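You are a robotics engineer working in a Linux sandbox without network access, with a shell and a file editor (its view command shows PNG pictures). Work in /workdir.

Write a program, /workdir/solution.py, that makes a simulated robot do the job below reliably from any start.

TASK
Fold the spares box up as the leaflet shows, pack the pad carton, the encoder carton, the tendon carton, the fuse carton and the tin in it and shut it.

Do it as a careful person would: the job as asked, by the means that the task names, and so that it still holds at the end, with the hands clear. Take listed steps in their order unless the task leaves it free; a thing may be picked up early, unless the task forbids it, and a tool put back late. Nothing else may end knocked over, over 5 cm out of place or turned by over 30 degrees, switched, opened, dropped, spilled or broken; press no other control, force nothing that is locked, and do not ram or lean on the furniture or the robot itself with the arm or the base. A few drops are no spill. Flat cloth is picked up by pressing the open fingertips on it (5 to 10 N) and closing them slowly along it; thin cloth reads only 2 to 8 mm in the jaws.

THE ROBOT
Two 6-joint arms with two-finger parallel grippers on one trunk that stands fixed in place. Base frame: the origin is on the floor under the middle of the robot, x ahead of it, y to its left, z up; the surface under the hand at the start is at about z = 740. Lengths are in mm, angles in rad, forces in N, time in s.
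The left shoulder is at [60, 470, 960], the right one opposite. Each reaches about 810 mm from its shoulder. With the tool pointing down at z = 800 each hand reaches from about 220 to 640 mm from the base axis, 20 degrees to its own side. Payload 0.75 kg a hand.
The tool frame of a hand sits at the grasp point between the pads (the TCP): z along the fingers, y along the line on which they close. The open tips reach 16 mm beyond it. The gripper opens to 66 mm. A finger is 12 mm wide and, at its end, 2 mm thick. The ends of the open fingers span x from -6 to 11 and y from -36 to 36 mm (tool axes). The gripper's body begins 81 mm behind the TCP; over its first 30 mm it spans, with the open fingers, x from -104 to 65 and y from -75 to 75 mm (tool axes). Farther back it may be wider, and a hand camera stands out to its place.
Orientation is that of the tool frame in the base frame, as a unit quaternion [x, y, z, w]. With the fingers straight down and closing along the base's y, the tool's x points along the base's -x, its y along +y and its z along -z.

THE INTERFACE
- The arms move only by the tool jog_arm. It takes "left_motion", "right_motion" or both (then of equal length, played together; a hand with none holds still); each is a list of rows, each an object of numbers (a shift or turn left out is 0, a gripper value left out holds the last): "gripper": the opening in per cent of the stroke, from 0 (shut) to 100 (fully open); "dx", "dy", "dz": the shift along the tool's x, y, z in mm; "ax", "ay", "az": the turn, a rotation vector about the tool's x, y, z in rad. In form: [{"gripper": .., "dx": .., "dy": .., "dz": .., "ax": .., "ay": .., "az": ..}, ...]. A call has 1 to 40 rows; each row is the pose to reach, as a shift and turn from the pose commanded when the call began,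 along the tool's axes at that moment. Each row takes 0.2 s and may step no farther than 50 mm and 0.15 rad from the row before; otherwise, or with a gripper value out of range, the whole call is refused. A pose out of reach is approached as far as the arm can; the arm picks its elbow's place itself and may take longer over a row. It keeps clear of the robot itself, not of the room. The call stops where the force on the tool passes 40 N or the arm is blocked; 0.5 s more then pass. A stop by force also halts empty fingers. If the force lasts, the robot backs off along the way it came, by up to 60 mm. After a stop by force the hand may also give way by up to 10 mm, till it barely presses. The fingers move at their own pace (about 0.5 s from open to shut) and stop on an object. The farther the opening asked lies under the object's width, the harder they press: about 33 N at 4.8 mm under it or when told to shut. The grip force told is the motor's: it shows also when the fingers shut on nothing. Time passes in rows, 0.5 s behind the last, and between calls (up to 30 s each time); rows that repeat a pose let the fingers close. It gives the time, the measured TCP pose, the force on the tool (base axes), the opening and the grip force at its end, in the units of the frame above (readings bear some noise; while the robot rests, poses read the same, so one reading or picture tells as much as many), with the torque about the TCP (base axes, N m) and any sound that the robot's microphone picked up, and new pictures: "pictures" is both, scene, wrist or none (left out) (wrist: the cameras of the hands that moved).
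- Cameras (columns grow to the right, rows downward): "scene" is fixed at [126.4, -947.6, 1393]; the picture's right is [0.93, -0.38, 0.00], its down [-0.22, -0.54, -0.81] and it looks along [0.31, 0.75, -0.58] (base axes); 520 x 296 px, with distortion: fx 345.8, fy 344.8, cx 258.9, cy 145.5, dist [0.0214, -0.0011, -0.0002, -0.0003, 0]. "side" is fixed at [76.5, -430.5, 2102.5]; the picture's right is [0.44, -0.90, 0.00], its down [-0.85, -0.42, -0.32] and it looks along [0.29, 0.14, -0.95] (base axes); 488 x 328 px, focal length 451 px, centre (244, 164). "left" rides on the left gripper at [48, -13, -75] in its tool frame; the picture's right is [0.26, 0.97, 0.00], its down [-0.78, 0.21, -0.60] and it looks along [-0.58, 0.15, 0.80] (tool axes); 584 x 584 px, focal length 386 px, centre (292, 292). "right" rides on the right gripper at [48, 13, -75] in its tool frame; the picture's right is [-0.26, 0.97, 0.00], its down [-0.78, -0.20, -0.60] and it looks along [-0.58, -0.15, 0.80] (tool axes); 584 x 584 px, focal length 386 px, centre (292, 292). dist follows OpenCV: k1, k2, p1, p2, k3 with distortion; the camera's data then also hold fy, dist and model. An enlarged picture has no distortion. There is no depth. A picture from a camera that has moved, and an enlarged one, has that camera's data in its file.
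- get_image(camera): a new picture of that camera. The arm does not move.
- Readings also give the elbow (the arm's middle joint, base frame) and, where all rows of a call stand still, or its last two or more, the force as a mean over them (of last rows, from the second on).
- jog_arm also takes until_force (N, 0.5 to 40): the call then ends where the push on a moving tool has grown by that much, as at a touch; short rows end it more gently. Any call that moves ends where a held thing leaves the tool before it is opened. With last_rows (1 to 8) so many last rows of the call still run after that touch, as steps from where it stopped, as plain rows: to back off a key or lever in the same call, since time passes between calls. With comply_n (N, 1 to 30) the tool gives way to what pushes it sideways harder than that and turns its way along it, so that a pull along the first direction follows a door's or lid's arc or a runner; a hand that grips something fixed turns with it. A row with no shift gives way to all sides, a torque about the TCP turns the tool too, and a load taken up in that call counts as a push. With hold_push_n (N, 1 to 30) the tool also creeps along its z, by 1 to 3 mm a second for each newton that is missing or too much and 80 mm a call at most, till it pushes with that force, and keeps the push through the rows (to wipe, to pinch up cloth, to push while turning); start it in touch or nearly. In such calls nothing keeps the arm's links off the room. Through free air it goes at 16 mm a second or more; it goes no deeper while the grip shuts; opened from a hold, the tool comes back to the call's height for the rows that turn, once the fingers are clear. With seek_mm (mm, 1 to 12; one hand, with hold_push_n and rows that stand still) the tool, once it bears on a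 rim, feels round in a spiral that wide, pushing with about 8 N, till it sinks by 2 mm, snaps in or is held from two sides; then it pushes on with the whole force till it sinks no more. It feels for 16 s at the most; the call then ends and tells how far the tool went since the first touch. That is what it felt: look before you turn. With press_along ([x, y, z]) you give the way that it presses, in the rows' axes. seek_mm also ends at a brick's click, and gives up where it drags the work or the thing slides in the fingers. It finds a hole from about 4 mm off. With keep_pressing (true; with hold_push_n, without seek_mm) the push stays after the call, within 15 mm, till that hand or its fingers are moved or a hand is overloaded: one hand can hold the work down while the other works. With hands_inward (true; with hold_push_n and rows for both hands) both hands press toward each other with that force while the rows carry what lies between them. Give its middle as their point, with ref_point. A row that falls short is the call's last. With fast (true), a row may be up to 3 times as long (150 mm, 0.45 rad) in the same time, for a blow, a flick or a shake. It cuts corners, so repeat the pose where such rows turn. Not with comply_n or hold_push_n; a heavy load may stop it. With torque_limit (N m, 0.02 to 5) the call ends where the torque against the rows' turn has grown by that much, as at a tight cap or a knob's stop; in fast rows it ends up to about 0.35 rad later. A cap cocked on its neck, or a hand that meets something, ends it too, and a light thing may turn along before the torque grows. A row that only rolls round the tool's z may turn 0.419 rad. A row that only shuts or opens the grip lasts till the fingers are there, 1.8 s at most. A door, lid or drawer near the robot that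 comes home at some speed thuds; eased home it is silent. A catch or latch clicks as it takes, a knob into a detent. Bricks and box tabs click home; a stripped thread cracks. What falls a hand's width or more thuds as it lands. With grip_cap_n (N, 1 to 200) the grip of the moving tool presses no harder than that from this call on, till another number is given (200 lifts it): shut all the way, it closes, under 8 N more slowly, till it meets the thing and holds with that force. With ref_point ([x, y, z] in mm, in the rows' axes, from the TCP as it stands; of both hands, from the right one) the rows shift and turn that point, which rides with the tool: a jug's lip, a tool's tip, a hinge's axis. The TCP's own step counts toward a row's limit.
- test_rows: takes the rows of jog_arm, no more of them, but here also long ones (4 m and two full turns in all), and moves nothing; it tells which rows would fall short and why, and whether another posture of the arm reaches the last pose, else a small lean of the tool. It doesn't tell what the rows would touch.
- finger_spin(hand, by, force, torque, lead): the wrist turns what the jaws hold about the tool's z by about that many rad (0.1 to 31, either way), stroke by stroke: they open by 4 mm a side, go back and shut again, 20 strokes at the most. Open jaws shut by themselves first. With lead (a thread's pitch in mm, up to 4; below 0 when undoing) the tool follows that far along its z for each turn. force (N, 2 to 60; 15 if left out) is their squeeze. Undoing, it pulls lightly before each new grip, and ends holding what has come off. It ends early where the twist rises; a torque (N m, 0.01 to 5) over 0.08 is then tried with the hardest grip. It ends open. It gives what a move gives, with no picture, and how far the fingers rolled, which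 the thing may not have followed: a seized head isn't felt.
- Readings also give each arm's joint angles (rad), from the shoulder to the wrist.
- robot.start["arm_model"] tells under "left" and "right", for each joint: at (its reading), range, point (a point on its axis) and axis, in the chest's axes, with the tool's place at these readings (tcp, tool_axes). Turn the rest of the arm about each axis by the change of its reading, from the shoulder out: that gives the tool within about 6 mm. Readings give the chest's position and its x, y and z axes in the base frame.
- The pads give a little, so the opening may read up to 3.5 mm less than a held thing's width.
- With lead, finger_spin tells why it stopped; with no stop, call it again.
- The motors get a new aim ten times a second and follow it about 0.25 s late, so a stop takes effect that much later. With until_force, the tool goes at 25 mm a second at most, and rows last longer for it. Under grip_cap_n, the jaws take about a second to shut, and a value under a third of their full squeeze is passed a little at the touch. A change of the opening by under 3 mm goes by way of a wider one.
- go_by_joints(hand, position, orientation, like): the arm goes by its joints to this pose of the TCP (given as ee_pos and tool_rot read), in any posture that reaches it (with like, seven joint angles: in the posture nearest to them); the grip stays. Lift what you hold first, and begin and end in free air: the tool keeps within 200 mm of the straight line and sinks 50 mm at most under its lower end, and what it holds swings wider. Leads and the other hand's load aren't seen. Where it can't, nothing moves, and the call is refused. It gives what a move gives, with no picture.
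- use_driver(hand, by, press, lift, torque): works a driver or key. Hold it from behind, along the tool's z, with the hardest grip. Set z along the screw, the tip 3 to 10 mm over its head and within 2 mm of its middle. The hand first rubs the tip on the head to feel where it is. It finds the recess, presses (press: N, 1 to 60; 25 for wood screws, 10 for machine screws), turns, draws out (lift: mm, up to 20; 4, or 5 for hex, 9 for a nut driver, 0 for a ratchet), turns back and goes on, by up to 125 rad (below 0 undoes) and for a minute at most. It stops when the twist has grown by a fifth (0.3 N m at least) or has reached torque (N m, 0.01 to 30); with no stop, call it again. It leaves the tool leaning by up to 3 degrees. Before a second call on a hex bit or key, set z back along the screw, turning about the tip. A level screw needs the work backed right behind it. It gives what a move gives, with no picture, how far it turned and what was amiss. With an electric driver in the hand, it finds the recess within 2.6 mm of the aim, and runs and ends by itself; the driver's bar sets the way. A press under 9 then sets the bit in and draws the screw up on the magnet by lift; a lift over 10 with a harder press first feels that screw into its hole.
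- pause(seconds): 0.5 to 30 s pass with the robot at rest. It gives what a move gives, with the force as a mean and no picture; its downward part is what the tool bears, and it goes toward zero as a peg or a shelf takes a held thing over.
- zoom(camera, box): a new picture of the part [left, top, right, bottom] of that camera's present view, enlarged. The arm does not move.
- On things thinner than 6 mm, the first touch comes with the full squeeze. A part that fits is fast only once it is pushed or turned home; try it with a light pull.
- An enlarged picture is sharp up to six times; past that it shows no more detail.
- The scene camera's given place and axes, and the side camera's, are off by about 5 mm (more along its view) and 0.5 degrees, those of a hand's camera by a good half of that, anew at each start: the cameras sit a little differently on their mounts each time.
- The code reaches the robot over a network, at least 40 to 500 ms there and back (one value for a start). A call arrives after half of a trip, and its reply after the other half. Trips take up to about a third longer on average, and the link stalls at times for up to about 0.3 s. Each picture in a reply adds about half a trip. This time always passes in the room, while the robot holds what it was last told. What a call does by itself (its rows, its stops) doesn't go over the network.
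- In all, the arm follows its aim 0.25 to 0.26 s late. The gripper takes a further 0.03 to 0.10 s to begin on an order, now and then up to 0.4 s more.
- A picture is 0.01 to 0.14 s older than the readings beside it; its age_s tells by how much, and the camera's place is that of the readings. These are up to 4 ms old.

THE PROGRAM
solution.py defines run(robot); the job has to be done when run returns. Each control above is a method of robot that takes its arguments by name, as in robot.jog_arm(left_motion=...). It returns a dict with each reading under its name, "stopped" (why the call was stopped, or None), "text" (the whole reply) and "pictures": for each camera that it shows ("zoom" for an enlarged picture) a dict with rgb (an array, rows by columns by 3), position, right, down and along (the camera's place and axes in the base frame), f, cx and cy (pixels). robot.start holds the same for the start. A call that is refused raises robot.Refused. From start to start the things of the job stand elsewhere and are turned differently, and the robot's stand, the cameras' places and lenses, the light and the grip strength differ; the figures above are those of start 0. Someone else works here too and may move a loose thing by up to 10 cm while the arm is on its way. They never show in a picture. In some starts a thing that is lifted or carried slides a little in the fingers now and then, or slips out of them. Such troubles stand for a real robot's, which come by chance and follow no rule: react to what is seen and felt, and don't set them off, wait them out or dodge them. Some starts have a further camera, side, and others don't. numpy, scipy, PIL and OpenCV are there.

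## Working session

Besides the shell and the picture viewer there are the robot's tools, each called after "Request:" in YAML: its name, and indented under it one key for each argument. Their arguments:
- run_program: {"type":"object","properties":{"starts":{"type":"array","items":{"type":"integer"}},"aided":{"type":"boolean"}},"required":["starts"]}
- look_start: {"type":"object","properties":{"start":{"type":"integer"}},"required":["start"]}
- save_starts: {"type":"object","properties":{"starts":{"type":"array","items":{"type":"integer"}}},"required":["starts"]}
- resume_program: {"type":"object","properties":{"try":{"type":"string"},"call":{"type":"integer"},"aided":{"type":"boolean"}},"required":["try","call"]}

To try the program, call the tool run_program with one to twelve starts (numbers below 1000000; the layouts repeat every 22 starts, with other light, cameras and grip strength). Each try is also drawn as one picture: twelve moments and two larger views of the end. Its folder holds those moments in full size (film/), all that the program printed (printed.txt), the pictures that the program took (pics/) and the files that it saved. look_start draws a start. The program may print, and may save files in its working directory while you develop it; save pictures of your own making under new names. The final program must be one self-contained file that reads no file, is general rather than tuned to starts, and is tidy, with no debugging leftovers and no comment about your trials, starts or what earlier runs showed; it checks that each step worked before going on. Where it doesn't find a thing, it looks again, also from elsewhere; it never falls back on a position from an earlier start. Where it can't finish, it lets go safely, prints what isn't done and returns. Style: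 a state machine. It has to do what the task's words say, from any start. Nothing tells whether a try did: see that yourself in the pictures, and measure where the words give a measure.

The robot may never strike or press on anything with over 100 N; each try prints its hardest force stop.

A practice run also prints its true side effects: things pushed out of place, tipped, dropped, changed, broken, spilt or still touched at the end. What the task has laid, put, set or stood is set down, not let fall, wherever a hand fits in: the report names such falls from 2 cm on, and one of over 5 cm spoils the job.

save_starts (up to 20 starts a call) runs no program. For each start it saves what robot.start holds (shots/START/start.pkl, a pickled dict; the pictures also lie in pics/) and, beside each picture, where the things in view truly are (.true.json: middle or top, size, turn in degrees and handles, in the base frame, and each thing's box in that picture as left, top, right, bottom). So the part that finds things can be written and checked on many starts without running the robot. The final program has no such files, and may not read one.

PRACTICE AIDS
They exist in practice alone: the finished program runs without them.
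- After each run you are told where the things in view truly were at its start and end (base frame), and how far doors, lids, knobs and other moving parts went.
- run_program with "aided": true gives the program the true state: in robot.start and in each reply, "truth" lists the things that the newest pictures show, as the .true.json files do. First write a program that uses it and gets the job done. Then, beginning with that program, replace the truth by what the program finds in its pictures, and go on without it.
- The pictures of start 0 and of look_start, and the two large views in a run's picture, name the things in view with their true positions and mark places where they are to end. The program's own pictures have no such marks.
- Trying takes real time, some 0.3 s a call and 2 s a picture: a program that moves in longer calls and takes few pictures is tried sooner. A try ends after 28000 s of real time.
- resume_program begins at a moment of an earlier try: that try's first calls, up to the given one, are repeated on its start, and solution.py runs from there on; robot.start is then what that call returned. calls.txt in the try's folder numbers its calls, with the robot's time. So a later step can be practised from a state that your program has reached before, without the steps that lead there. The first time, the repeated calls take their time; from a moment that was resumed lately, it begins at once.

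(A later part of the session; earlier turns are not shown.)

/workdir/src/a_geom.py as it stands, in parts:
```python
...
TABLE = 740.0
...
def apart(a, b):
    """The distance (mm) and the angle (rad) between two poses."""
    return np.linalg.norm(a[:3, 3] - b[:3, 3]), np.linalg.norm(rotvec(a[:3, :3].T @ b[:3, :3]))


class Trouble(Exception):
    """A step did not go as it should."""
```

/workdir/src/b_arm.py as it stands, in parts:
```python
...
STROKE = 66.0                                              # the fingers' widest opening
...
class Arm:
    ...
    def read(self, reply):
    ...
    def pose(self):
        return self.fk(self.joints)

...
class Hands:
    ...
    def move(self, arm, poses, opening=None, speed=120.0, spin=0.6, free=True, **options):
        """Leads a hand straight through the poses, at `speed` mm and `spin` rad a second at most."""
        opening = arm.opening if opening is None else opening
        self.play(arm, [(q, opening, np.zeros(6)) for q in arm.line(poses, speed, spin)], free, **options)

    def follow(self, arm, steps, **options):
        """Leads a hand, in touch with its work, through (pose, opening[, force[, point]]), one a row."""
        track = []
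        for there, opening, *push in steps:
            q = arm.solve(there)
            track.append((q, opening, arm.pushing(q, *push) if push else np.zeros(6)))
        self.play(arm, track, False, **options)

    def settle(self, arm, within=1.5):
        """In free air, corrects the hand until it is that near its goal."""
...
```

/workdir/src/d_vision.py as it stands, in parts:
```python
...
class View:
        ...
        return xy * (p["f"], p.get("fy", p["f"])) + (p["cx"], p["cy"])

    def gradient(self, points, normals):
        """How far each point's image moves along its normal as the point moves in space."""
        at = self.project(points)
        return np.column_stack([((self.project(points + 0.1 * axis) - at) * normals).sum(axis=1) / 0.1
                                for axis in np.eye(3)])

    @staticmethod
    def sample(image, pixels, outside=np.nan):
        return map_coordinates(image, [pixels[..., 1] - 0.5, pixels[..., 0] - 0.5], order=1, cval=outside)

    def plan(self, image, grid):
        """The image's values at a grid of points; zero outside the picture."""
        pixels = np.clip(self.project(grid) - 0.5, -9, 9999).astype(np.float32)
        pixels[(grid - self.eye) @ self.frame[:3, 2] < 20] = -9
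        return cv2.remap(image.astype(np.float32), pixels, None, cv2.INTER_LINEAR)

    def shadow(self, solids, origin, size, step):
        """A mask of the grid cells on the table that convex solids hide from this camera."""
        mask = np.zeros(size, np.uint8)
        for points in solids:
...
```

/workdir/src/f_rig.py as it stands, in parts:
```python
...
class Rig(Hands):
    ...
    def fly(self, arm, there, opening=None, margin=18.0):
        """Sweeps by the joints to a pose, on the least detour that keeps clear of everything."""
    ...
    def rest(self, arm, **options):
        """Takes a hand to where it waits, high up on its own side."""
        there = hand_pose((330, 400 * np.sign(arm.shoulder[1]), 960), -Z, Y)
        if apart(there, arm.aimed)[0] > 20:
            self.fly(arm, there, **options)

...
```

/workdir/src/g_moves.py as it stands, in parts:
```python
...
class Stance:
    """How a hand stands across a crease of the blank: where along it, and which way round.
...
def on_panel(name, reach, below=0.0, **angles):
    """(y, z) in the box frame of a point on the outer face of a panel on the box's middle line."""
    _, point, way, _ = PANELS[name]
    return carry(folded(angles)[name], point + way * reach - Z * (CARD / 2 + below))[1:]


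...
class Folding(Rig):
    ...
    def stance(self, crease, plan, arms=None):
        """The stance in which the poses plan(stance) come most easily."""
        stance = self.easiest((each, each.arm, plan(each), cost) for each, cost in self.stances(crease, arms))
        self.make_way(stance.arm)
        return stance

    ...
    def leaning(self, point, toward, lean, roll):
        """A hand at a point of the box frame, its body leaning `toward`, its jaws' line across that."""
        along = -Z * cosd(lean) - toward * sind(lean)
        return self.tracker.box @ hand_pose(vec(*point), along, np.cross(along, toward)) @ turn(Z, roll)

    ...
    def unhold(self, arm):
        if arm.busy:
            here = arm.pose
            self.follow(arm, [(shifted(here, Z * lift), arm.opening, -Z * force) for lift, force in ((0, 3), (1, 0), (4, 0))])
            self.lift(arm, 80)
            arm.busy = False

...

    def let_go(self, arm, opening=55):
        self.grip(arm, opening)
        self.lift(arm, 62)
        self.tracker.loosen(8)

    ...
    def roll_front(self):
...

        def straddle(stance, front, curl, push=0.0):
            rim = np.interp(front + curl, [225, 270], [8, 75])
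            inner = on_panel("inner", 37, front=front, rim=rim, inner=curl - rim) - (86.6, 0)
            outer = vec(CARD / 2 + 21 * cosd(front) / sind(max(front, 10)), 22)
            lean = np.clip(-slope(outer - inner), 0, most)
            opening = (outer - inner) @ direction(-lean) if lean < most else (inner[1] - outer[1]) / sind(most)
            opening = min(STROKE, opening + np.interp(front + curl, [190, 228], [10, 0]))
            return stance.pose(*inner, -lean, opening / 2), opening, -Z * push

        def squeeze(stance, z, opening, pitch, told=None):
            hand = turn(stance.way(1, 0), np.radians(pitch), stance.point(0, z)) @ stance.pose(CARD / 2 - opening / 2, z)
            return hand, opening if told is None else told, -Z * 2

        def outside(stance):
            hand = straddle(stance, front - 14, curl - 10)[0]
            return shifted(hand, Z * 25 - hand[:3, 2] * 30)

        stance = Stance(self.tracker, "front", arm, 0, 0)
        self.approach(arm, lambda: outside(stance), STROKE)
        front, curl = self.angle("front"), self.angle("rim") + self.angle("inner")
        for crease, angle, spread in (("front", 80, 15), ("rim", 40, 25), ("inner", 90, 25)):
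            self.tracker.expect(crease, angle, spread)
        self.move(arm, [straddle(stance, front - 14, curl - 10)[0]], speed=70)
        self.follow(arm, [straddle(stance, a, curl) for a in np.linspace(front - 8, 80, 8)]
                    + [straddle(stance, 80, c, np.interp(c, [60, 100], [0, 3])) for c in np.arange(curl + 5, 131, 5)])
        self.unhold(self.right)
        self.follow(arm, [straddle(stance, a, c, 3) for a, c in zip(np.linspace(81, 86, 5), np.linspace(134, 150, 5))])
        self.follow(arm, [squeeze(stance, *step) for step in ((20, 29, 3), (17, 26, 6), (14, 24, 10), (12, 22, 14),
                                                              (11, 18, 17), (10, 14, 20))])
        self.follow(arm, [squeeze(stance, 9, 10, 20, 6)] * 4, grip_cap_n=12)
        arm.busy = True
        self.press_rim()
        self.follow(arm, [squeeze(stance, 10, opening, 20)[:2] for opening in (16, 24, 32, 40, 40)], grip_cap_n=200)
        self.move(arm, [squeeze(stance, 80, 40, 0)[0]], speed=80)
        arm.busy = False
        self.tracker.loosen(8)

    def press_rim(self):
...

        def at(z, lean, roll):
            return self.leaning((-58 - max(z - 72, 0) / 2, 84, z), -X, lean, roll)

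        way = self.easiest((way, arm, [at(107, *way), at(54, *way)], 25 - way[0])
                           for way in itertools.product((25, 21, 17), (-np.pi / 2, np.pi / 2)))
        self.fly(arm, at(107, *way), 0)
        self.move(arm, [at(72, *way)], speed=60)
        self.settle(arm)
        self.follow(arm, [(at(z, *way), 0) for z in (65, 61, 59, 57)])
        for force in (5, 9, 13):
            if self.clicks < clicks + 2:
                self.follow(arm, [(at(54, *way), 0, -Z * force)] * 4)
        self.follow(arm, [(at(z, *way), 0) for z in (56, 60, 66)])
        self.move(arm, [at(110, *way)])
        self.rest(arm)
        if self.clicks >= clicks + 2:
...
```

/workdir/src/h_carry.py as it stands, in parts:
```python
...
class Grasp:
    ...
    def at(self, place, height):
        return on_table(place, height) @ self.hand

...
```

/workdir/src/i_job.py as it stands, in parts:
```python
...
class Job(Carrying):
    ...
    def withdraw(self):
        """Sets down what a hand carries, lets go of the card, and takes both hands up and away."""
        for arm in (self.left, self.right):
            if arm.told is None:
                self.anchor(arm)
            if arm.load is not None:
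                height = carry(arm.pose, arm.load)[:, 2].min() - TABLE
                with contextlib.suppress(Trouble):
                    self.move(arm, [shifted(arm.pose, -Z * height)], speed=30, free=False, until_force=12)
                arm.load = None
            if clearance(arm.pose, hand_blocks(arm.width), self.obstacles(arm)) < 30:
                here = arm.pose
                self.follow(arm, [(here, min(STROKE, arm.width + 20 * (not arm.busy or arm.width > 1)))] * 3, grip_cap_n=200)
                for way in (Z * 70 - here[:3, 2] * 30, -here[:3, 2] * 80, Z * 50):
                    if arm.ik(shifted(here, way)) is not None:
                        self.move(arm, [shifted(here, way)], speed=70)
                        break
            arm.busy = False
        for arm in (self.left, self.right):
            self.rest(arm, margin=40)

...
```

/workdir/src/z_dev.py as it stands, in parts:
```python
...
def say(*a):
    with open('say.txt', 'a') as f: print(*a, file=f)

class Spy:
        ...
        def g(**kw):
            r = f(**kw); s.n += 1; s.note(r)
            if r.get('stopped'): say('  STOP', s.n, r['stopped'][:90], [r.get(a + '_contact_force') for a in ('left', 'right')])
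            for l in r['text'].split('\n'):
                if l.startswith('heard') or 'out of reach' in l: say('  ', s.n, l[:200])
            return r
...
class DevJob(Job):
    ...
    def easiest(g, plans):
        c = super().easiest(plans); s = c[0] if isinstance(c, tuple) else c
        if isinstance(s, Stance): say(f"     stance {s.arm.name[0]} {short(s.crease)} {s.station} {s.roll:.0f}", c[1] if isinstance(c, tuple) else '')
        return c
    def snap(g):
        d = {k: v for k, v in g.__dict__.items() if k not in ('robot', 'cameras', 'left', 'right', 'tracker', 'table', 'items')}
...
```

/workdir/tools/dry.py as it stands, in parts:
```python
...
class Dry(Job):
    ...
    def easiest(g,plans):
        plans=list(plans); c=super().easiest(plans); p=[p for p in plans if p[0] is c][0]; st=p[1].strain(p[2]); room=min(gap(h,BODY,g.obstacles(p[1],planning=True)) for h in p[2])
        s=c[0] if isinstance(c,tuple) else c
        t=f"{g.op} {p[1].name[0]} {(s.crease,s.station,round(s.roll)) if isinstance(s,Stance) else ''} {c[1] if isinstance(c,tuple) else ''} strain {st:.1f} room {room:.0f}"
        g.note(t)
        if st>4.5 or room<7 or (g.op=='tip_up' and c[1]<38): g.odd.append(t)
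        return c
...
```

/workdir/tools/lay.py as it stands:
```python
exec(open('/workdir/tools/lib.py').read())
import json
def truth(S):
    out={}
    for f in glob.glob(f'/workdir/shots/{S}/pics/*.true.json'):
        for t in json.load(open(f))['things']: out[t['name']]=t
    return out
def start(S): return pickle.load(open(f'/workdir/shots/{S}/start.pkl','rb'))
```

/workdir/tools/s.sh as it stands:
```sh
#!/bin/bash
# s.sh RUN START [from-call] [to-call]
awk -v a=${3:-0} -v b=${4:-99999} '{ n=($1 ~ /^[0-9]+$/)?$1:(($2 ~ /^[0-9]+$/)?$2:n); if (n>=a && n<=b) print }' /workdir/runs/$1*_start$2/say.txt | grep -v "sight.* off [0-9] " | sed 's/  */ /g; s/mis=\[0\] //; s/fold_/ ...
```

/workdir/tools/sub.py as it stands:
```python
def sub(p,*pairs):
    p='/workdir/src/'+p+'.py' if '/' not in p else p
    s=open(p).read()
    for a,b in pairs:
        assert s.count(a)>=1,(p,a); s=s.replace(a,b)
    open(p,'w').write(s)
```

View /workdir/runs/070_start14/film.png

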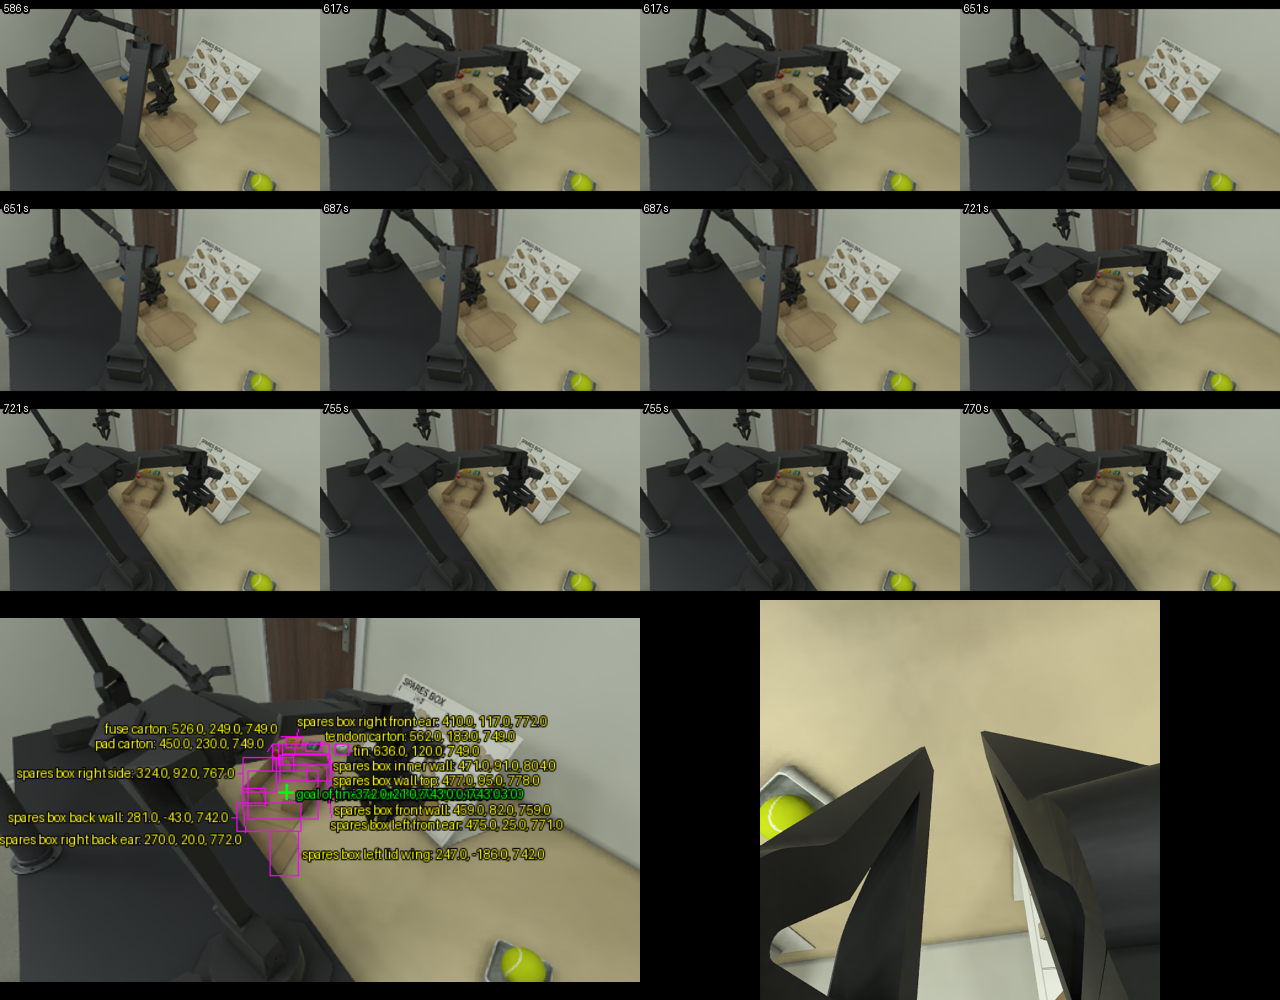

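```bash
cd /workdir; python3 - <<'E'
exec(open('/workdir/tools/sub.py').read())
sub('g_moves',("""            opening = min(STROKE, opening + np.interp(front + curl, [190, 228], [10, 0]))
""","""            opening = min(STROKE, opening)
"""),
("""        self.follow(arm, [straddle(stance, a, curl) for a in np.linspace(front - 8, 80, 8)]
                    + [straddle(stance, 80, c, np.interp(c, [60, 100], [0, 3])) for c in np.arange(curl + 5, 131, 5)])
        self.unhold(self.right)
        self.follow(arm, [straddle(stance, a, c, 3) for a, c in zip(np.linspace(81, 86, 5), np.linspace(134, 150, 5))])
""","""        self.follow(arm, [straddle(stance, a, curl) for a in np.linspace(front - 8, 85, 9)])
        self.follow(arm, [straddle(stance, 85, c, np.interp(c, [60, 100], [0, 2])) for c in np.linspace(curl, 95, 10)])
        self.follow(arm, [straddle(stance, 85, c, 2) for c in np.linspace(100, 130, 7)])
        arm.busy = True
        self.unhold(self.right)
        self.rest(self.right)
        self.follow(arm, [straddle(stance, 86, c, 3) for c in np.linspace(134, 150, 5)])
"""),
("""grip_cap_n=12)
        arm.busy = True
""","""grip_cap_n=12)
"""))
E
cat > ex/a.py <<'E'
VERBOSE=('lift_front','roll_front','raise_back','withdraw')
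STOP_AT = lambda g: g.tries[g.state] > 0 or g.tries['front']>2 or g.state=='pack'
E
./b ex/a.py 069_start14 362
```

```text
2250 lines
```

Request:
resume_program:
  try: "069_start14"
  call: 362
  aided: true

```text
start 14: the program ran to its end; ended at 756 s after 37 calls; force stops 0; side effects: none; picture: runs/071_start14/film.png
truly, at the start (base frame, mm): spares box middle [352.0, -164.0, 741.0], turned -176.0 degrees; pad carton middle [352.0, 107.0, 749.0], turned 105.0 degrees; spares box inside top [352.0, -166.0, 743.0], turned -176.0 degrees; encoder carton middle [333.0, 206.0, 750.0], turned 29.0 degrees; tendon carton middle [562.0, 183.0, 749.0], turned -138.0 degrees; fuse carton middle [433.0, 133.0, 749.0], turned 119.0 degrees; tin middle [636.0, 120.0, 749.0], turned 178.0 degrees; spares box right side middle [245.0, -172.0, 741.0], turned to -0.0 degrees (shut 90.0, open 0.0); spares box front wall middle [343.0, -52.0, 741.0], turned to -0.0 degrees (shut 90.0, open 0.0); spares box right front ear middle [237.0, -60.0, 741.0], turned to -0.0 degrees (shut 90.0, open 0.0); spares box wall top middle [341.0, -23.0, 741.0], turned to -0.0 degrees (shut 90.0, open 0.0); spares box back wall middle [361.0, -276.0, 741.0], turned to -0.0 degrees (shut 90.0, open 0.0); spares box left side middle [459.0, -155.0, 741.0], turned to -0.0 degrees (shut 90.0, open 0.0); spares box inner wall middle [339.0, 5.0, 741.0], turned to -0.0 degrees (shut 90.0, open 0.0); spares box right back ear middle [254.0, -284.0, 741.0], turned to 0.0 degrees (shut 90.0, open 0.0); spares box left front ear middle [450.0, -43.0, 741.0], turned to -0.0 degrees (shut 90.0, open 0.0)
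truly, at the end (base frame, mm): spares box middle [349.0, -41.0, 741.0], turned -177.0 degrees; pad carton middle [450.0, 230.0, 749.0], turned 102.0 degrees; spares box inside top [349.0, -42.0, 743.0], turned -177.0 degrees; tendon carton middle [562.0, 183.0, 749.0], turned -138.0 degrees; fuse carton middle [526.0, 249.0, 749.0], turned 131.0 degrees; tin middle [636.0, 120.0, 749.0], turned 178.0 degrees; spares box inner wall middle [344.0, 54.0, 798.0], turned to 72.3 degrees (shut 90.0, open 0.0); spares box wall top middle [343.0, 77.0, 785.0], turned to 34.8 degrees (shut 90.0, open 0.0); spares box left front ear middle [401.0, 47.0, 771.0], turned to 85.3 degrees (shut 90.0, open 0.0); spares box front wall middle [344.0, 62.0, 762.0], turned to 52.1 degrees (shut 90.0, open 0.0); spares box right front ear middle [288.0, 42.0, 772.0], turned to 86.2 degrees (shut 90.0, open 0.0); spares box left side middle [433.0, -37.0, 767.0], turned to 82.4 degrees (shut 90.0, open 0.0); spares box right side middle [263.0, -45.0, 767.0], turned to 80.0 degrees (shut 90.0, open 0.0); spares box left back ear middle [409.0, -124.0, 771.0], turned to 85.2 degrees (shut 90.0, open 0.0); spares box right back ear middle [295.0, -129.0, 772.0], turned to 85.5 degrees (shut 90.0, open 0.0); spares box back wall middle [354.0, -153.0, 741.0], turned to -0.0 degrees (shut 90.0, open 0.0)
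truly, parts that move: spares box right side turns from 90 (shut) to 0 (open) degrees: -0 at the start, -0 to 90 on the way, 80 at the end; spares box front wall turns from 90 (shut) to 0 (open) degrees: -0 at the start, -0 to 90.5 on the way, 52.1 at the end; spares box right front ear turns from 90 (shut) to 0 (open) degrees: -0 at the start, -0 to 90 on the way, 86.2 at the end; spares box wall top turns from 90 (shut) to 0 (open) degrees: -0 at the start, -0 to 63.2 on the way, 34.8 at the end; spares box back wall turns from 90 (shut) to 0 (open) degrees: -0 at the start, -0 to 0.1 on the way, -0 at the end; spares box left side turns from 90 (shut) to 0 (open) degrees: -0 at the start, -0 to 90 on the way, 82.4 at the end; spares box inner wall turns from 90 (shut) to 0 (open) degrees: -0 at the start, -0 to 130.3 on the way, 72.3 at the end; spares box right back ear turns from 90 (shut) to 0 (open) degrees: 0 at the start, 0 to 85.8 on the way, 85.5 at the end
Trouble with the front wall: out of reach.
```

```bash
cd /workdir; W=200 tools/s.sh 071 14
```

```text
362 t=675 front roll_front
 363 l free at [0.3 200.1 87.6] d [0.3 0.3 2.8] w=65.9/66 g=0.1 | s+=80 s-=80 inner=32 front=41 e-+=86 e+-=85 e--=86 [354.0, -39.0, 741.0] 0
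 364 look l mis=[855] box [354. -39.2 0.4] err [0. -0.2 -0.6] front=40 inner=35(32) s+=81 e++=88 e+-=86 s-=81 e-+=86 e--=87
 365 l free at [0.5 178.2 41.] d [0.5 -0.4 2.4] w=65.9/66 g=0.0 | s+=80 s-=80 inner=32 front=41 e++=85 e+-=85 e--=86 [354.0, -39.0, 741.0] 0
 366 l at [3.4 97.9 69.4] d [3.4 1.4 1.5] w=65.9/66 g=0.1 | s-=80 inner=42 rim=4 front=77 e++=86 e-+=86 e+-=85 e--=86 [354.0, -39.0, 741.0] 0
 367 l at [2.9 78.8 40.7] d [2.9 6.7 -0.4] w=53.9/53 g=2.4 | s-=80 inner=91 rim=12 front=69 e++=86 e-+=88 e+-=85 e--=86 [354.0, -39.0, 741.0] 0
 368 l at [2.9 77.1 34.] d [2.9 2.4 3.7] w=34.8/34 g=2.4 | s-=90 inner=114 rim=10 front=79 e++=89 e-+=89 e+-=85 e--=86 [354.0, -39.0, 741.0] 0
 369 r at [4.1 -36.9 6.2] d [1.6 0.6 0.1] w=0.0/0 g=24.4 | s+=90 inner=114 rim=10 front=79 e++=89 e-+=89 e+-=85 e--=86 [354.0, -39.0, 741.0] 0
 370 r free at [4.1 -35.1 87.] d [1.6 2.4 0.9] w=0.0/0 g=24.3 | s+=90 s-=90 inner=114 rim=10 front=79 e++=89 e-+=89 e+-=85 e--=86 [354.0, -39.0, 741.0] 0
 371 r free at [-25.6 -360.3 222.6] d [0.8 0.4 2.6] w=0.0/0 g=24.6 | s+=90 s-=90 inner=115 rim=10 front=80 e++=89 e-+=89 e+-=85 e--=86 [354.0, -39.0, 741.0] 0
 372 l at [1.9 75.5 34.] d [1.9 -2.2 8.7] w=31.3/24 g=24.0 | s+=90 s-=90 inner=126 front=83 e++=89 e-+=89 e+-=85 e--=86 [354.0, -39.0, 741.0] 0
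 373 l at [-0.7 78.8 17.] d [-0.7 -2.1 7.] w=16.4/14 g=14.0 | s+=90 s-=90 inner=130 rim=34 front=90 e++=90 e-+=90 e+-=85 e--=86 [353.0, -39.0, 741.0] 0
 374 l at [-0.7 79.8 16.2] d [-0.7 -3.1 7.2] w=15.3/6 g=9.4 | s+=90 s-=90 inner=128 rim=40 front=90 e++=90 e-+=90 e+-=85 e--=86 [353.0, -39.0, 741.0] 0
 375 r free at [-75.3 88. 111.2] d [0.2 4. 4.2] w=0.0/0 g=24.3 | s+=90 s-=90 inner=121 rim=58 front=90 e++=90 e-+=90 e+-=85 e--=86 [353.0, -39.0, 741.0] 0
 376 r free at [-56.2 85.6 73.4] d [1.8 1.6 1.4] w=0.0/0 g=24.2 | s+=90 s-=90 inner=120 rim=60 front=90 e++=90 e-+=90 e+-=85 e--=86 [354.0, -39.0, 741.0] 0
 377 r free at [-57. 84.9 71.7] d [1. 0.9 -0.3] w=0.0/0 g=23.8 | s+=90 s-=90 inner=120 rim=60 front=90 e++=90 e-+=90 e+-=85 e--=86 [354.0, -39.0, 741.0] 0
 378 r at [-59.4 84.7 57.] d [-1.4 0.7 0.] w=0.0/0 g=24.3 | s+=90 s-=90 inner=120 rim=60 front=90 e++=90 e-+=90 e+-=85 e--=86 [354.0, -40.0, 741.0] 0
 379 r at [-59.7 84.4 53.3] d [-1.7 0.4 -0.7] w=0.0/0 g=24.5 | s+=90 s-=90 inner=119 rim=61 front=90 e++=90 e-+=90 e+-=85 e--=86 [354.0, -40.0, 742.0] 0
 380 r at [-59.6 84.4 53.3] d [-1.6 0.4 -0.7] w=0.0/0 g=24.4 | s+=90 s-=90 inner=118 rim=61 front=90 e++=90 e-+=90 e+-=85 e--=86 [354.0, -40.0, 742.0] 0
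 381 right hand out of reach, approached as far as the arm can: row 1 (row 1: the arm would meet the robot's body; short by 9.0 mm and 0.017 rad)
 381 r at [-59.6 84.4 53.2] d [0. 0. 0.] w=0.0/0 g=23.5 | s+=90 s-=90 inner=118 rim=62 front=90 e++=90 e-+=90 e+-=85 e--=86 [354.0, -40.0, 742.0] 0
 TROUBLE 381 roll_front out of reach
381 t=712 front withdraw
 382 l at [-0.4 81.9 13.1] d [-0.3 -0.4 0.3] w=28.9/29 g=0.5 | s+=88 s-=88 inner=103 rim=62 front=90 e++=90 e-+=90 e+-=85 e--=86 [354.0, -40.0, 742.0] 0
 383 l free at [10.3 80.9 112.8] d [0.1 -1.6 1.7] w=28.5/29 g=0.0 | s+=88 s-=88 inner=75 rim=63 front=90 e++=90 e-+=90 e+-=85 e--=86 [354.0, -39.0, 742.0] 0
 385 r at [-59.9 90.6 63.1] d [0.4 4.1 7.7] w=19.9/20 g=0.0 | s+=82 s-=80 inner=72 rim=35 front=53 e++=85 e-+=86 e+-=85 e--=86 [349.0, -40.0, 741.0] 0
 386 r free at [-74.6 88.1 154.1] d [-1.6 1.6 1.6] w=19.9/20 g=0.0 | s+=82 s-=80 inner=72 rim=35 front=52 e++=85 e-+=86 e+-=85 e--=86 [349.0, -41.0, 741.0] 0
 387 l free at [-18.5 441.5 223.8] d [2.7 2.2 3.8] w=28.5/29 g=0.1 | s+=82 s-=80 inner=72 rim=35 front=52 e++=85 e-+=86 e+-=85 e--=86 [349.0, -41.0, 741.0] 0
 388 r free at [-24.6 -360.8 221.3] d [1.7 -0.1 1.3] w=19.9/20 g=0.0 | e+-=85 e--=86 [349.0, -41.0, 741.0] 0
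388 t=727 front survey
 394 look srl mis=[0, 0, 0] box [352.5 -39.7 2.8] err [3.5 1.3 -0.2] front=51 rim=59(35) inner=52(72) s+=84 e++=90~6(85) e+-=91 s-=80 e-+=88~5(86) e--=86
 396 look l box [352.5 -39.6 2.8] err [3.5 1.4 -0.3] front=51 rim=57(35) inner=53(72) s+=83 e++=90~6(85) e+-=88 s-=80 e-+=88~5(86) e--=86
 398 look l box [352.4 -39.6 2.7] err [3.4 1.4 -0.3] front=51 rim=57(35) inner=52(72) s+=83 e++=90~6(85) e+-=88(85) s-=80 e-+=89~5(86) e--=85
 399 look l box [352.3 -39.5 2.7] err [3.3 1.5 -0.3] front=51 rim=56(35) inner=52(72) s+=83 e++=90~6(85) e+-=88(85) s-=80 e-+=89~5(86) e--=85
END 399 front t=755 real=141 cpu=9 box [352.3 -39.5 2.7] err [3.3 1.5 -0.3] front=51 rim=56(35) inner=52(72) s+=83 e++=90~6(85) e+-=88(85) s-=80 e-+=89~5(86) e--=85
```

```bash
cd /workdir; python3 - <<'E'
exec(open('/workdir/tools/sub.py').read())
sub('g_moves',("""            return stance.pose(*inner, -lean, opening / 2), opening, -Z * push
""","""            return stance.pose(*inner, -lean, opening / 2), opening, stance.way(-inward, -down)
"""),
("def straddle(stance, front, curl, push=0.0):","def straddle(stance, front, curl, inward=0.0, down=0.0):"),
("""stance = Stance(self.tracker, "front", arm, 0, 0)""","""stance = Stance(self.tracker, "front", arm, 20, 0)"""),
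("""        self.follow(arm, [straddle(stance, a, curl) for a in np.linspace(front - 8, 85, 9)])
        self.follow(arm, [straddle(stance, 85, c, np.interp(c, [60, 100], [0, 2])) for c in np.linspace(curl, 95, 10)])
        self.follow(arm, [straddle(stance, 85, c, 2) for c in np.linspace(100, 130, 7)])
""","""        self.follow(arm, [straddle(stance, a, curl, 0.5) for a in np.linspace(front - 8, 85, 9)])
        self.follow(arm, [straddle(stance, 85, c, 2) for c in np.linspace(min(curl, 90), 95, 10)])
        self.follow(arm, [straddle(stance, 85, c, 2, (c - 90) / 20) for c in np.linspace(100, 130, 7)])
"""),
("straddle(stance, 86, c, 3) for c","straddle(stance, 86, c, 0.5, 3) for c"),
("""        def at(z, lean, roll):
            return self.leaning((-58 - max(z - 72, 0) / 2, 84, z), -X, lean, roll)

        way = self.easiest((way, arm, [at(107, *way), at(54, *way)], 25 - way[0])
                           for way in itertools.product((25, 21, 17), (-np.pi / 2, np.pi / 2)))
        self.fly(arm, at(107, *way), 0)
        self.move(arm, [at(72, *way)], speed=60)
        self.settle(arm)
        self.follow(arm, [(at(z, *way), 0) for z in (65, 61, 59, 57)])
        for force in (5, 9, 13):
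            if self.clicks < clicks + 2:
                self.follow(arm, [(at(54, *way), 0, -Z * force)] * 4)
        self.follow(arm, [(at(z, *way), 0) for z in (56, 60, 66)])
        self.move(arm, [at(110, *way)])
""","""        def at(y, z, x, lean, roll):
            return self.leaning((x - max(z - 72, 0) / 2, y, z), -X, lean, roll)

        way = self.easiest((way, arm, [at(81, z, *way) for z in (107, 54, 30)], (25 - way[1]) / 8 + (way[0] + 55) / 20)
                           for way in itertools.product((-55, -45, -35), (25, 21, 17, 13), (-np.pi / 2, np.pi / 2)))
        self.fly(arm, at(81, 107, *way), 0)
        for y in (81, 78, 84, 75):
            self.move(arm, [at(y, 68, *way)], speed=60)
            self.settle(arm)
            self.follow(arm, [(at(y, z, *way), 0) for z in (62, 59, 57)])
            for force in (4, 8, 12):
                if self.clicks < clicks + 2 and arm.pose[2, 3] > TABLE + 49:
                    self.follow(arm, [(at(y, 54, *way), 0, -Z * force)] * 4)
            self.follow(arm, [(at(y, z, *way), 0) for z in (56, 60, 66)])
            if self.clicks >= clicks + 2:
                break
        self.move(arm, [at(81, 110, *way)])
"""))
sub('z_dev',("""c[1] if isinstance(c, tuple) else '')
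""","""c[1] if isinstance(c, tuple) else '')
        elif g.op in VERBOSE: say('     way', c)
"""))
E
python3 tools/dry.py -v 14 | tail -32;  ./b ex/a.py 069_start14 362
```

```text
   hold r   strain 0.0 room 60
   fold_ear l  0.0 strain 3.4 room 41
   fold_ear l  3.141592653589793 strain 2.1 room 22
   tip_up l ('inner', 0, 0) 41 strain 3.7 room 13
   hold r   strain 0.0 room 21
   lift_front l ('inner', 0, 0)  strain 0.1 room 21
   roll_front r  25 strain 0.3 room 15
   slide r (('side', -1), 0, 0) 1 strain 0.0 room 50
   tip_up r (('wing', -1), -215, 0) 44 strain 1.8 room 42
   tip_up r (('wing', -1), -215, 0) 44 strain 1.0 room 41
   stand r (('wing', -1), -215, 0) 120 strain 1.1 room 54
   overfold r (('wing', -1), -235, 0)  strain 0.0 room 51
   tip_up r (('wing', 1), -215, 3) 41 strain 0.0 room 26
   tip_up r (('wing', 1), -225, 3) 41 strain 0.1 room 26
   stand r (('wing', 1), -235, 3) 120 strain 0.8 room 36
   overfold r (('wing', 1), -225, 3)  strain 0.8 room 16
   tip_up r ('flap', 0, 3) 44 strain 0.0 room 13
   tip_up r ('flap', 0, 3) 44 strain 0.0 room 13
   stand r ('flap', 0, 3) 105 strain 0.0 room 43
   raise_back l ('front', 0, 0)  strain 0.3 room 59
   raise_back r ('flap', 0, 3)  strain 0.2 room 59
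   pad l lean 28 [525. 265.]->[341. -82.] cost 0
   enc l lean 36 [360. 265.]->[402. -92.] cost 2
   ten l lean 10 [562. 183.]->[341.  -9.] cost 2
   fus l lean 10 [450. 235.]->[402.   1.] cost 1
   tin l lean 43 [636. 120.]->[402. -41.] cost 1
   lift_lid l ('front', 0, 0)  strain 0.0 room 60
   lift_lid r ('back', 0, 3)  strain 0.2 room 26
   tuck_flap l ('front', 0, 0)  strain 0.0 room 19
   press_lid l ('front', 0, 0)  strain 0.4 room 49
The box is folded, packed and shut.
   t=956 cpu=21 moves=8 
2254 lines
```

Request:
resume_program:
  try: "069_start14"
  call: 362
  aided: true

```text
start 14: the program ran to its end; ended at 781 s after 56 calls; force stops 0; side effects: none; picture: runs/072_start14/film.png
truly, at the start (base frame, mm): spares box middle [352.0, -164.0, 741.0], turned -176.0 degrees; pad carton middle [352.0, 107.0, 749.0], turned 105.0 degrees; spares box inside top [352.0, -166.0, 743.0], turned -176.0 degrees; encoder carton middle [333.0, 206.0, 750.0], turned 29.0 degrees; tendon carton middle [562.0, 183.0, 749.0], turned -138.0 degrees; fuse carton middle [433.0, 133.0, 749.0], turned 119.0 degrees; tin middle [636.0, 120.0, 749.0], turned 178.0 degrees; spares box right side middle [245.0, -172.0, 741.0], turned to -0.0 degrees (shut 90.0, open 0.0); spares box front wall middle [343.0, -52.0, 741.0], turned to -0.0 degrees (shut 90.0, open 0.0); spares box right front ear middle [237.0, -60.0, 741.0], turned to -0.0 degrees (shut 90.0, open 0.0); spares box wall top middle [341.0, -23.0, 741.0], turned to -0.0 degrees (shut 90.0, open 0.0); spares box back wall middle [361.0, -276.0, 741.0], turned to -0.0 degrees (shut 90.0, open 0.0); spares box left side middle [459.0, -155.0, 741.0], turned to -0.0 degrees (shut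 90.0, open 0.0); spares box inner wall middle [339.0, 5.0, 741.0], turned to -0.0 degrees (shut 90.0, open 0.0); spares box right back ear middle [254.0, -284.0, 741.0], turned to 0.0 degrees (shut 90.0, open 0.0); spares box left front ear middle [450.0, -43.0, 741.0], turned to -0.0 degrees (shut 90.0, open 0.0)
truly, at the end (base frame, mm): spares box middle [349.0, -17.0, 741.0], turned -179.0 degrees; pad carton middle [450.0, 230.0, 749.0], turned 102.0 degrees; spares box inside top [349.0, -18.0, 743.0], turned -179.0 degrees; tendon carton middle [562.0, 183.0, 749.0], turned -138.0 degrees; fuse carton middle [526.0, 249.0, 749.0], turned 131.0 degrees; tin middle [636.0, 120.0, 749.0], turned 178.0 degrees; spares box inner wall middle [348.0, 67.0, 821.0], turned to 33.2 degrees (shut 90.0, open 0.0); spares box wall top middle [348.0, 78.0, 795.0], turned to 4.0 degrees (shut 90.0, open 0.0); spares box right front ear middle [264.0, 63.0, 780.0], turned to 94.8 degrees (shut 90.0, open 0.0); spares box front wall middle [348.0, 74.0, 767.0], turned to 80.9 degrees (shut 90.0, open 0.0); spares box right side middle [247.0, -18.0, 757.0], turned to 37.8 degrees (shut 90.0, open 0.0); spares box left front ear middle [432.0, 65.0, 780.0], turned to 94.9 degrees (shut 90.0, open 0.0); spares box right back ear middle [266.0, -103.0, 780.0], turned to 85.4 degrees (shut 90.0, open 0.0); spares box lid flap middle [353.0, -338.0, 742.0], turned to 0.0 degrees (shut 90.0, open 0.0); spares box left side middle [451.0, -15.0, 757.0], turned to 38.1 degrees (shut 90.0, open 0.0); spares box left back ear middle [434.0, -101.0, 780.0], turned to 85.0 degrees (shut 90.0, open 0.0)
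truly, parts that move: spares box right side turns from 90 (shut) to 0 (open) degrees: -0 at the start, -0 to 79.7 on the way, 37.8 at the end; spares box front wall turns from 90 (shut) to 0 (open) degrees: -0 at the start, -0 to 138.8 on the way, 80.9 at the end; spares box right front ear turns from 90 (shut) to 0 (open) degrees: -0 at the start, -0 to 158.6 on the way, 94.8 at the end; spares box wall top turns from 90 (shut) to 0 (open) degrees: -0 at the start, -0 to 15.4 on the way, 4 at the end; spares box back wall turns from 90 (shut) to 0 (open) degrees: -0 at the start, -0 to 0.1 on the way, 0 at the end; spares box left side turns from 90 (shut) to 0 (open) degrees: -0 at the start, -0 to 80 on the way, 38.1 at the end; spares box inner wall turns from 90 (shut) to 0 (open) degrees: -0 at the start, -0 to 55.3 on the way, 33.2 at the end; spares box right back ear turns from 90 (shut) to 0 (open) degrees: 0 at the start, 0 to 85.8 on the way, 85.4 at the end
Trouble with the front wall: the box does not look as it should.
```

```bash
cd /workdir; W=200 tools/s.sh 072 14 | sed 's/ e[+-][+-]=8[5-9]//g; s/, 74[12].0\] 0$/]/'
```

```text
362 t=675 front roll_front
 363 l free at [20.9 199.8 88.] d [0.9 -0. 3.2] w=65.9/66 g=0.1 | s+=80 s-=80 inner=32 [354.0, -39.0]
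 364 look l mis=[729] box [354.4 -38.9 0.5] err [0.4 0.1 -0.5] front=40 inner=35(32) s+=81(85) s-=81
 365 l free at [20.4 178.4 40.9] d [0.4 -0.2 2.3] w=65.9/66 g=0.0 | s+=80 s-=80 inner=32 front=41 [354.0, -39.0]
 366 l at [22.3 96.7 71.1] d [2.3 0.3 3.3] w=65.9/66 g=0.1 | s+=80 s-=80 inner=41 rim=4 front=78 [354.0, -39.0]
 367 l at [21.7 55.9 75.3] d [1.7 -16.2 34.3] w=50.9/53 g=0.2 | s+=71 s-=73 inner=33 rim=4 front=102 e++=141 [354.0, -40.0]
 368 l at [22.2 51.8 64.3] d [2.2 -22.9 34.] w=37.1/34 g=0.1 | s+=66 s-=66 inner=36 rim=6 front=107 e++=148 [354.0, -40.0]
 369 r at [3.3 -37.4 5.9] d [0.9 0.6 -0.1] w=0.0/0 g=24.4 | s+=63 s-=63 inner=35 rim=5 front=108 e++=148 [354.0, -40.0]
 370 r free at [4. -35.6 86.9] d [1.7 2.4 0.9] w=0.0/0 g=24.1 | s+=62 inner=35 rim=5 front=109 e++=147 e-+=147 [354.0, -40.0]
 371 r free at [-27.3 -360. 223.] d [0. 0.9 3.] w=0.0/0 g=24.0 | s+=61 s-=61 inner=35 rim=4 front=109 e++=146 e-+=146 [354.0, -40.0]
 372 l at [22.4 58.1 59.1] d [2.4 -19.6 33.8] w=24.5/24 g=0.1 | s+=61 s-=61 inner=52 rim=6 front=105 e++=130 e-+=130 [354.0, -40.0]
 373 l at [22.4 56.9 54.1] d [2.4 -23.9 44.1] w=13.5/14 g=0.1 | s+=60 s-=60 inner=55 rim=13 front=111 e++=151 e-+=151 [354.0, -39.0]
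 374 l at [22.5 57.6 52.8] d [2.5 -25.3 43.8] w=6.9/6 g=1.4 | s+=57 s-=57 inner=51 rim=15 front=114 e++=153 e-+=153 [354.0, -39.0]
 way (-55, 21, -1.5707963267948966)
 375 r free at [-71.2 84.2 114.2] d [1.3 3.2 7.2] w=0.0/0 g=23.8 | s+=54 s-=54 inner=51 rim=14 front=115 e++=152 e-+=152 [354.0, -39.0]
 376 r free at [-52.9 81.6 69.3] d [2.1 0.6 1.3] w=0.0/0 g=23.7 | s+=53 s-=53 inner=51 rim=14 front=116 e++=153 e-+=153 [354.0, -39.0]
 377 r free at [-54.7 82.9 69.2] d [0.3 1.9 1.2] w=0.0/0 g=24.3 | s+=53 s-=53 inner=51 rim=14 front=116 e++=154 e-+=153 [354.0, -39.0]
 378 r free at [-55.9 81. 66.9] d [-0.9 0. -1.1] w=0.0/0 g=23.5 | s+=53 s-=53 inner=50 rim=14 front=116 e++=154 e-+=153 [354.0, -39.0]
 379 r at [-56.1 79.8 53.9] d [-1.1 -1.2 -3.1] w=0.0/0 g=24.2 | s+=52 s-=52 inner=50 rim=14 front=117 e++=154 e-+=154 [354.0, -38.0]
 380 r at [-58.4 76.4 43.] d [-3.4 -4.6 -11.] w=0.0/0 g=24.3 | s+=52 s-=52 inner=50 rim=14 front=117 e++=155 e-+=155 [354.0, -38.0]
 381 r at [-56.6 82.2 65.] d [-1.6 1.2 -1.] w=0.0/0 g=24.0 | s+=51 s-=51 inner=49 rim=13 front=118 e++=156 e-+=155 [354.0, -38.0]
 382 r free at [-56.5 77.1 65.6] d [-1.5 -0.9 -2.4] w=0.0/0 g=24.0 | s+=51 s-=51 inner=49 rim=13 front=118 e++=156 e-+=156 [354.0, -37.0]
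 383 r free at [-55.2 79.1 70.5] d [-0.2 1.1 2.5] w=0.0/0 g=24.2 | s+=51 s-=50 inner=49 rim=13 front=119 e++=156 e-+=156 [354.0, -37.0]
 384 r free at [-54.4 79. 70.6] d [0.6 1. 2.6] w=0.0/0 g=24.1 | s+=50 s-=50 inner=48 rim=13 front=119 e++=156 e-+=157 [354.0, -36.0]
 385 r free at [-54.7 77.6 67.9] d [0.3 -0.4 -0.1] w=0.0/0 g=24.2 | s+=50 s-=49 inner=48 rim=13 front=120 e++=157 e-+=157 [354.0, -36.0]
 386 r at [-54.7 76.5 53.7] d [0.3 -1.5 -3.3] w=0.0/0 g=24.6 | s+=49 s-=48 inner=47 rim=13 front=120 e++=157 e-+=157 [353.0, -35.0]
 387 r at [-58.2 72.5 41.7] d [-3.2 -5.5 -12.3] w=0.0/0 g=24.3 | s+=48 s-=47 inner=46 rim=13 front=121 e++=158 e-+=157 [353.0, -35.0]
 388 r at [-54.7 77.9 62.4] d [0.3 -0.1 -3.6] w=0.0/0 g=24.1 | s+=47 s-=46 inner=46 rim=13 front=122 e++=158 e-+=158 [353.0, -34.0]
 389 r free at [-55.2 85.4 65.9] d [-0.2 1.4 -2.1] w=0.0/0 g=23.8 | s+=46 s-=46 inner=45 rim=13 front=123 e++=158 e-+=158 [353.0, -33.0]
 390 r free at [-55.9 80.5 63.1] d [-0.9 -3.5 -4.9] w=0.0/0 g=23.9 | s+=45 s-=45 inner=45 rim=13 front=123 e++=159 e-+=159 [353.0, -33.0]
 391 r free at [-55.3 85.1 68.1] d [-0.3 1.1 0.1] w=0.0/0 g=24.6 | s+=44 s-=44 inner=44 rim=13 front=124 e++=158 e-+=158 [353.0, -32.0]
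 392 r at [-55.4 83.5 54.9] d [-0.4 -0.5 -2.1] w=0.0/0 g=24.3 | s+=42 s-=42 inner=43 rim=13 front=125 e++=156 e-+=156 [352.0, -31.0]
 393 r at [-58.5 79.1 44.9] d [-3.5 -4.9 -9.1] w=0.0/0 g=24.1 | s+=39 s-=39 inner=42 rim=13 front=127 e++=155 e-+=155 [352.0, -30.0]
 394 r at [-54.8 85.3 66.8] d [0.2 1.3 0.8] w=0.0/0 g=24.3 | s+=38 s-=37 inner=41 rim=13 front=128 e++=154 e-+=153 [352.0, -29.0]
 395 r free at [-55.8 74.7 66.7] d [-0.8 -0.3 -1.3] w=0.0/0 g=24.0 | s+=36 s-=36 inner=40 rim=13 front=128 e++=152 e-+=152 [352.0, -28.0]
 396 r free at [-55. 74.3 67.3] d [0. -0.7 -0.7] w=0.0/0 g=24.3 | s+=35 s-=35 inner=40 rim=13 front=129 e++=151 e-+=151 [351.0, -28.0]
 397 r at [-53.9 74.5 58.5] d [1.1 -0.5 1.5] w=0.0/0 g=24.6 | s+=34 s-=34 inner=40 rim=13 front=129 e++=150 e-+=150 [351.0, -27.0]
 398 r at [-57.1 70.8 45.3] d [-2.1 -4.2 -8.7] w=0.0/0 g=23.7 | s+=32 s-=32 inner=39 rim=13 front=130 e++=149 e-+=149 [351.0, -27.0]
 399 r at [-53.7 75.5 66.1] d [1.3 0.5 0.1] w=0.0/0 g=24.2 | s+=31 s-=31 inner=39 rim=13 front=131 e++=148 e-+=148 [351.0, -26.0]
 400 r free at [-74.9 83. 111.] d [-0.9 2. 1.] w=0.0/0 g=24.0 | s+=30 s-=30 inner=38 rim=12 front=131 e++=147 e-+=147 [351.0, -26.0]
 401 r free at [-30.1 -362.8 216.1] d [-2.7 -1.9 -3.9] w=0.0/0 g=23.7 | s+=21 s-=21 inner=36 rim=12 front=135 e++=145 e-+=145 [350.0, -22.0]
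 402 l at [18.7 54.1 38.8] d [-1.3 -13.7 28.8] w=39.8/40 g=0.0 | s+=14 s-=14 inner=30 rim=13 front=139 e++=146 e-+=146 [350.0, -6.0]
 403 l free at [18.8 67.8 79.4] d [-1.2 -0. -0.6] w=40.1/40 g=0.1 | s+=36 s-=36 inner=34 rim=4 front=95 e++=105 e-+=105 [352.0, -13.0]
 405 look l mis=[810] box [354.6 -17.5 0.5] err [5.6 -0.5 -0.5] front=79(81) rim=-1~9(4) inner=42~8(33) s+=80(95) s-=81(38)(95)
 407 look l mis=[6399] box [353.7 -17.6 0.5] err [4.7 -0.6 -0.5] front=80 rim=1(4) inner=38(33) s+=79(38)(95) s-=81(38)(95)
407 t=747 front withdraw
 408 l free at [-18.8 416.9 225.9] d [2.2 -0.8 5.9] w=39.6/40 g=0.1 | inner=33 [349.0, -17.0]
408 t=750 front survey
 414 look srl mis=[639, 0, 0] box [352.8 -17.6 0.8] err [3.8 -0.6 -0.2] front=83 rim=-2~6(4) inner=37~5(33) s+=42 e++=96 s-=38 e-+=90~3(95)
 415 look l box [352.9 -17.8 0.8] err [3.9 -0.8 -0.2] front=82 rim=-1~6(4) inner=36~5(33) s+=42 e++=96 s-=38 e-+=90~3(95)
 417 look l box [353. -17.8 0.8] err [4. -0.8 -0.2] front=82 rim=-2~5(4) inner=38~5(33) s+=42(38) e++=95 s-=38 e-+=90~3(95)
 418 look l box [352.9 -17.8 0.7] err [3.9 -0.8 -0.3] front=82 rim=-2~5(4) inner=38~5(33) s+=42(38) e++=94 s-=38 e-+=90~3(95)
END 418 front t=780 real=174 cpu=10 box [352.9 -17.8 0.7] err [3.9 -0.8 -0.3] front=82 rim=-2~5(4) inner=38~5(33) s+=42(38) e++=94 s-=38 e-+=90~3(95)
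```

```bash
cd /workdir; python3 - <<'E'
exec(open('/workdir/tools/sub.py').read())
sub('g_moves',("""            inner = on_panel("inner", 37, front=front""","""            inner = on_panel("inner", np.interp(curl, [70, 120], [27, 37]), front=front"""),
("""        self.follow(arm, [straddle(stance, a, curl, 0.5) for a in np.linspace(front - 8, 85, 9)])
        self.follow(arm, [straddle(stance, 85, c, 2) for c in np.linspace(min(curl, 90), 95, 10)])
        self.follow(arm, [straddle(stance, 85, c, 2, (c - 90) / 20) for c in np.linspace(100, 130, 7)])
""","""        middle = max(curl, 72)
        for steps in ([(a, c) for a, c in np.linspace((front - 8, curl), (82, max(curl, 45)), 9)],
                      [(83, c) for c in np.linspace(max(curl, 48), middle, 6)],
                      [(85, c, push) for c, push in np.linspace((middle, 0), (95, 2), 6)] + [(85, 95, 2.5)] * 2,
                      [(86, c, 2, (c - 90) / 20) for c in np.linspace(100, 130, 7)]):
            self.follow(arm, [straddle(stance, *step) for step in steps])
            self.check_path(arm, 15)
"""),
("""        self.follow(arm, [squeeze(stance, 9, 10, 20, 6)] * 4, grip_cap_n=12)
""","""        self.follow(arm, [squeeze(stance, 9, 10, 20, 6)] * 4, grip_cap_n=12)
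        self.check_path(arm, 15)
"""),
("""    def let_go(self, arm""","""    @staticmethod
    def check_path(arm, slack):
        if apart(arm.pose, arm.aimed)[0] > slack:
            raise Trouble(f"something holds the {arm.name} hand off its path")

    def let_go(self, arm"""))
sub('i_job',("""                self.follow(arm, [(here, min(STROKE, arm.width + 20 * (not arm.busy or arm.width > 1)))] * 3, grip_cap_n=200)
                for way in (Z * 70 - here[:3, 2] * 30, -here[:3, 2] * 80, Z * 50):""",
"""                self.follow(arm, [(here, min(STROKE, arm.width + 35 * (arm.width > 0.7)))] * 3, grip_cap_n=200)
                for way in (Z * 40 - here[:3, 2] * 85, -here[:3, 2] * 80, Z * 50):"""))
E
./b ex/a.py 069_start14 362; cat > tools/s.sh <<'E'
#!/bin/bash
# s.sh RUN START [from-call] [to-call]
awk -v a=${3:-0} -v b=${4:-99999} '{ n=($1 ~ /^[0-9]+$/)?$1:(($2 ~ /^[0-9]+$/)?$2:n); if (n>=a && n<=b) print }' /workdir/runs/$1*_start$2/say.txt | grep -v "sight.* off [0-9] " | sed -E 's/  */ /g; s/mis=\[0\] //; s/fold_//; s/\[ /[/g; s/ \]/]/g; s/ e[+-][+-]=(8[4-9]|90)(~[0-9])?(\((8[4-9]|90)\))?//g; s/, 74[12].0\] 0$/]/; s/\.0\b//g' | cut -c1-${W:-190}
E
```

```text
2264 lines
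```

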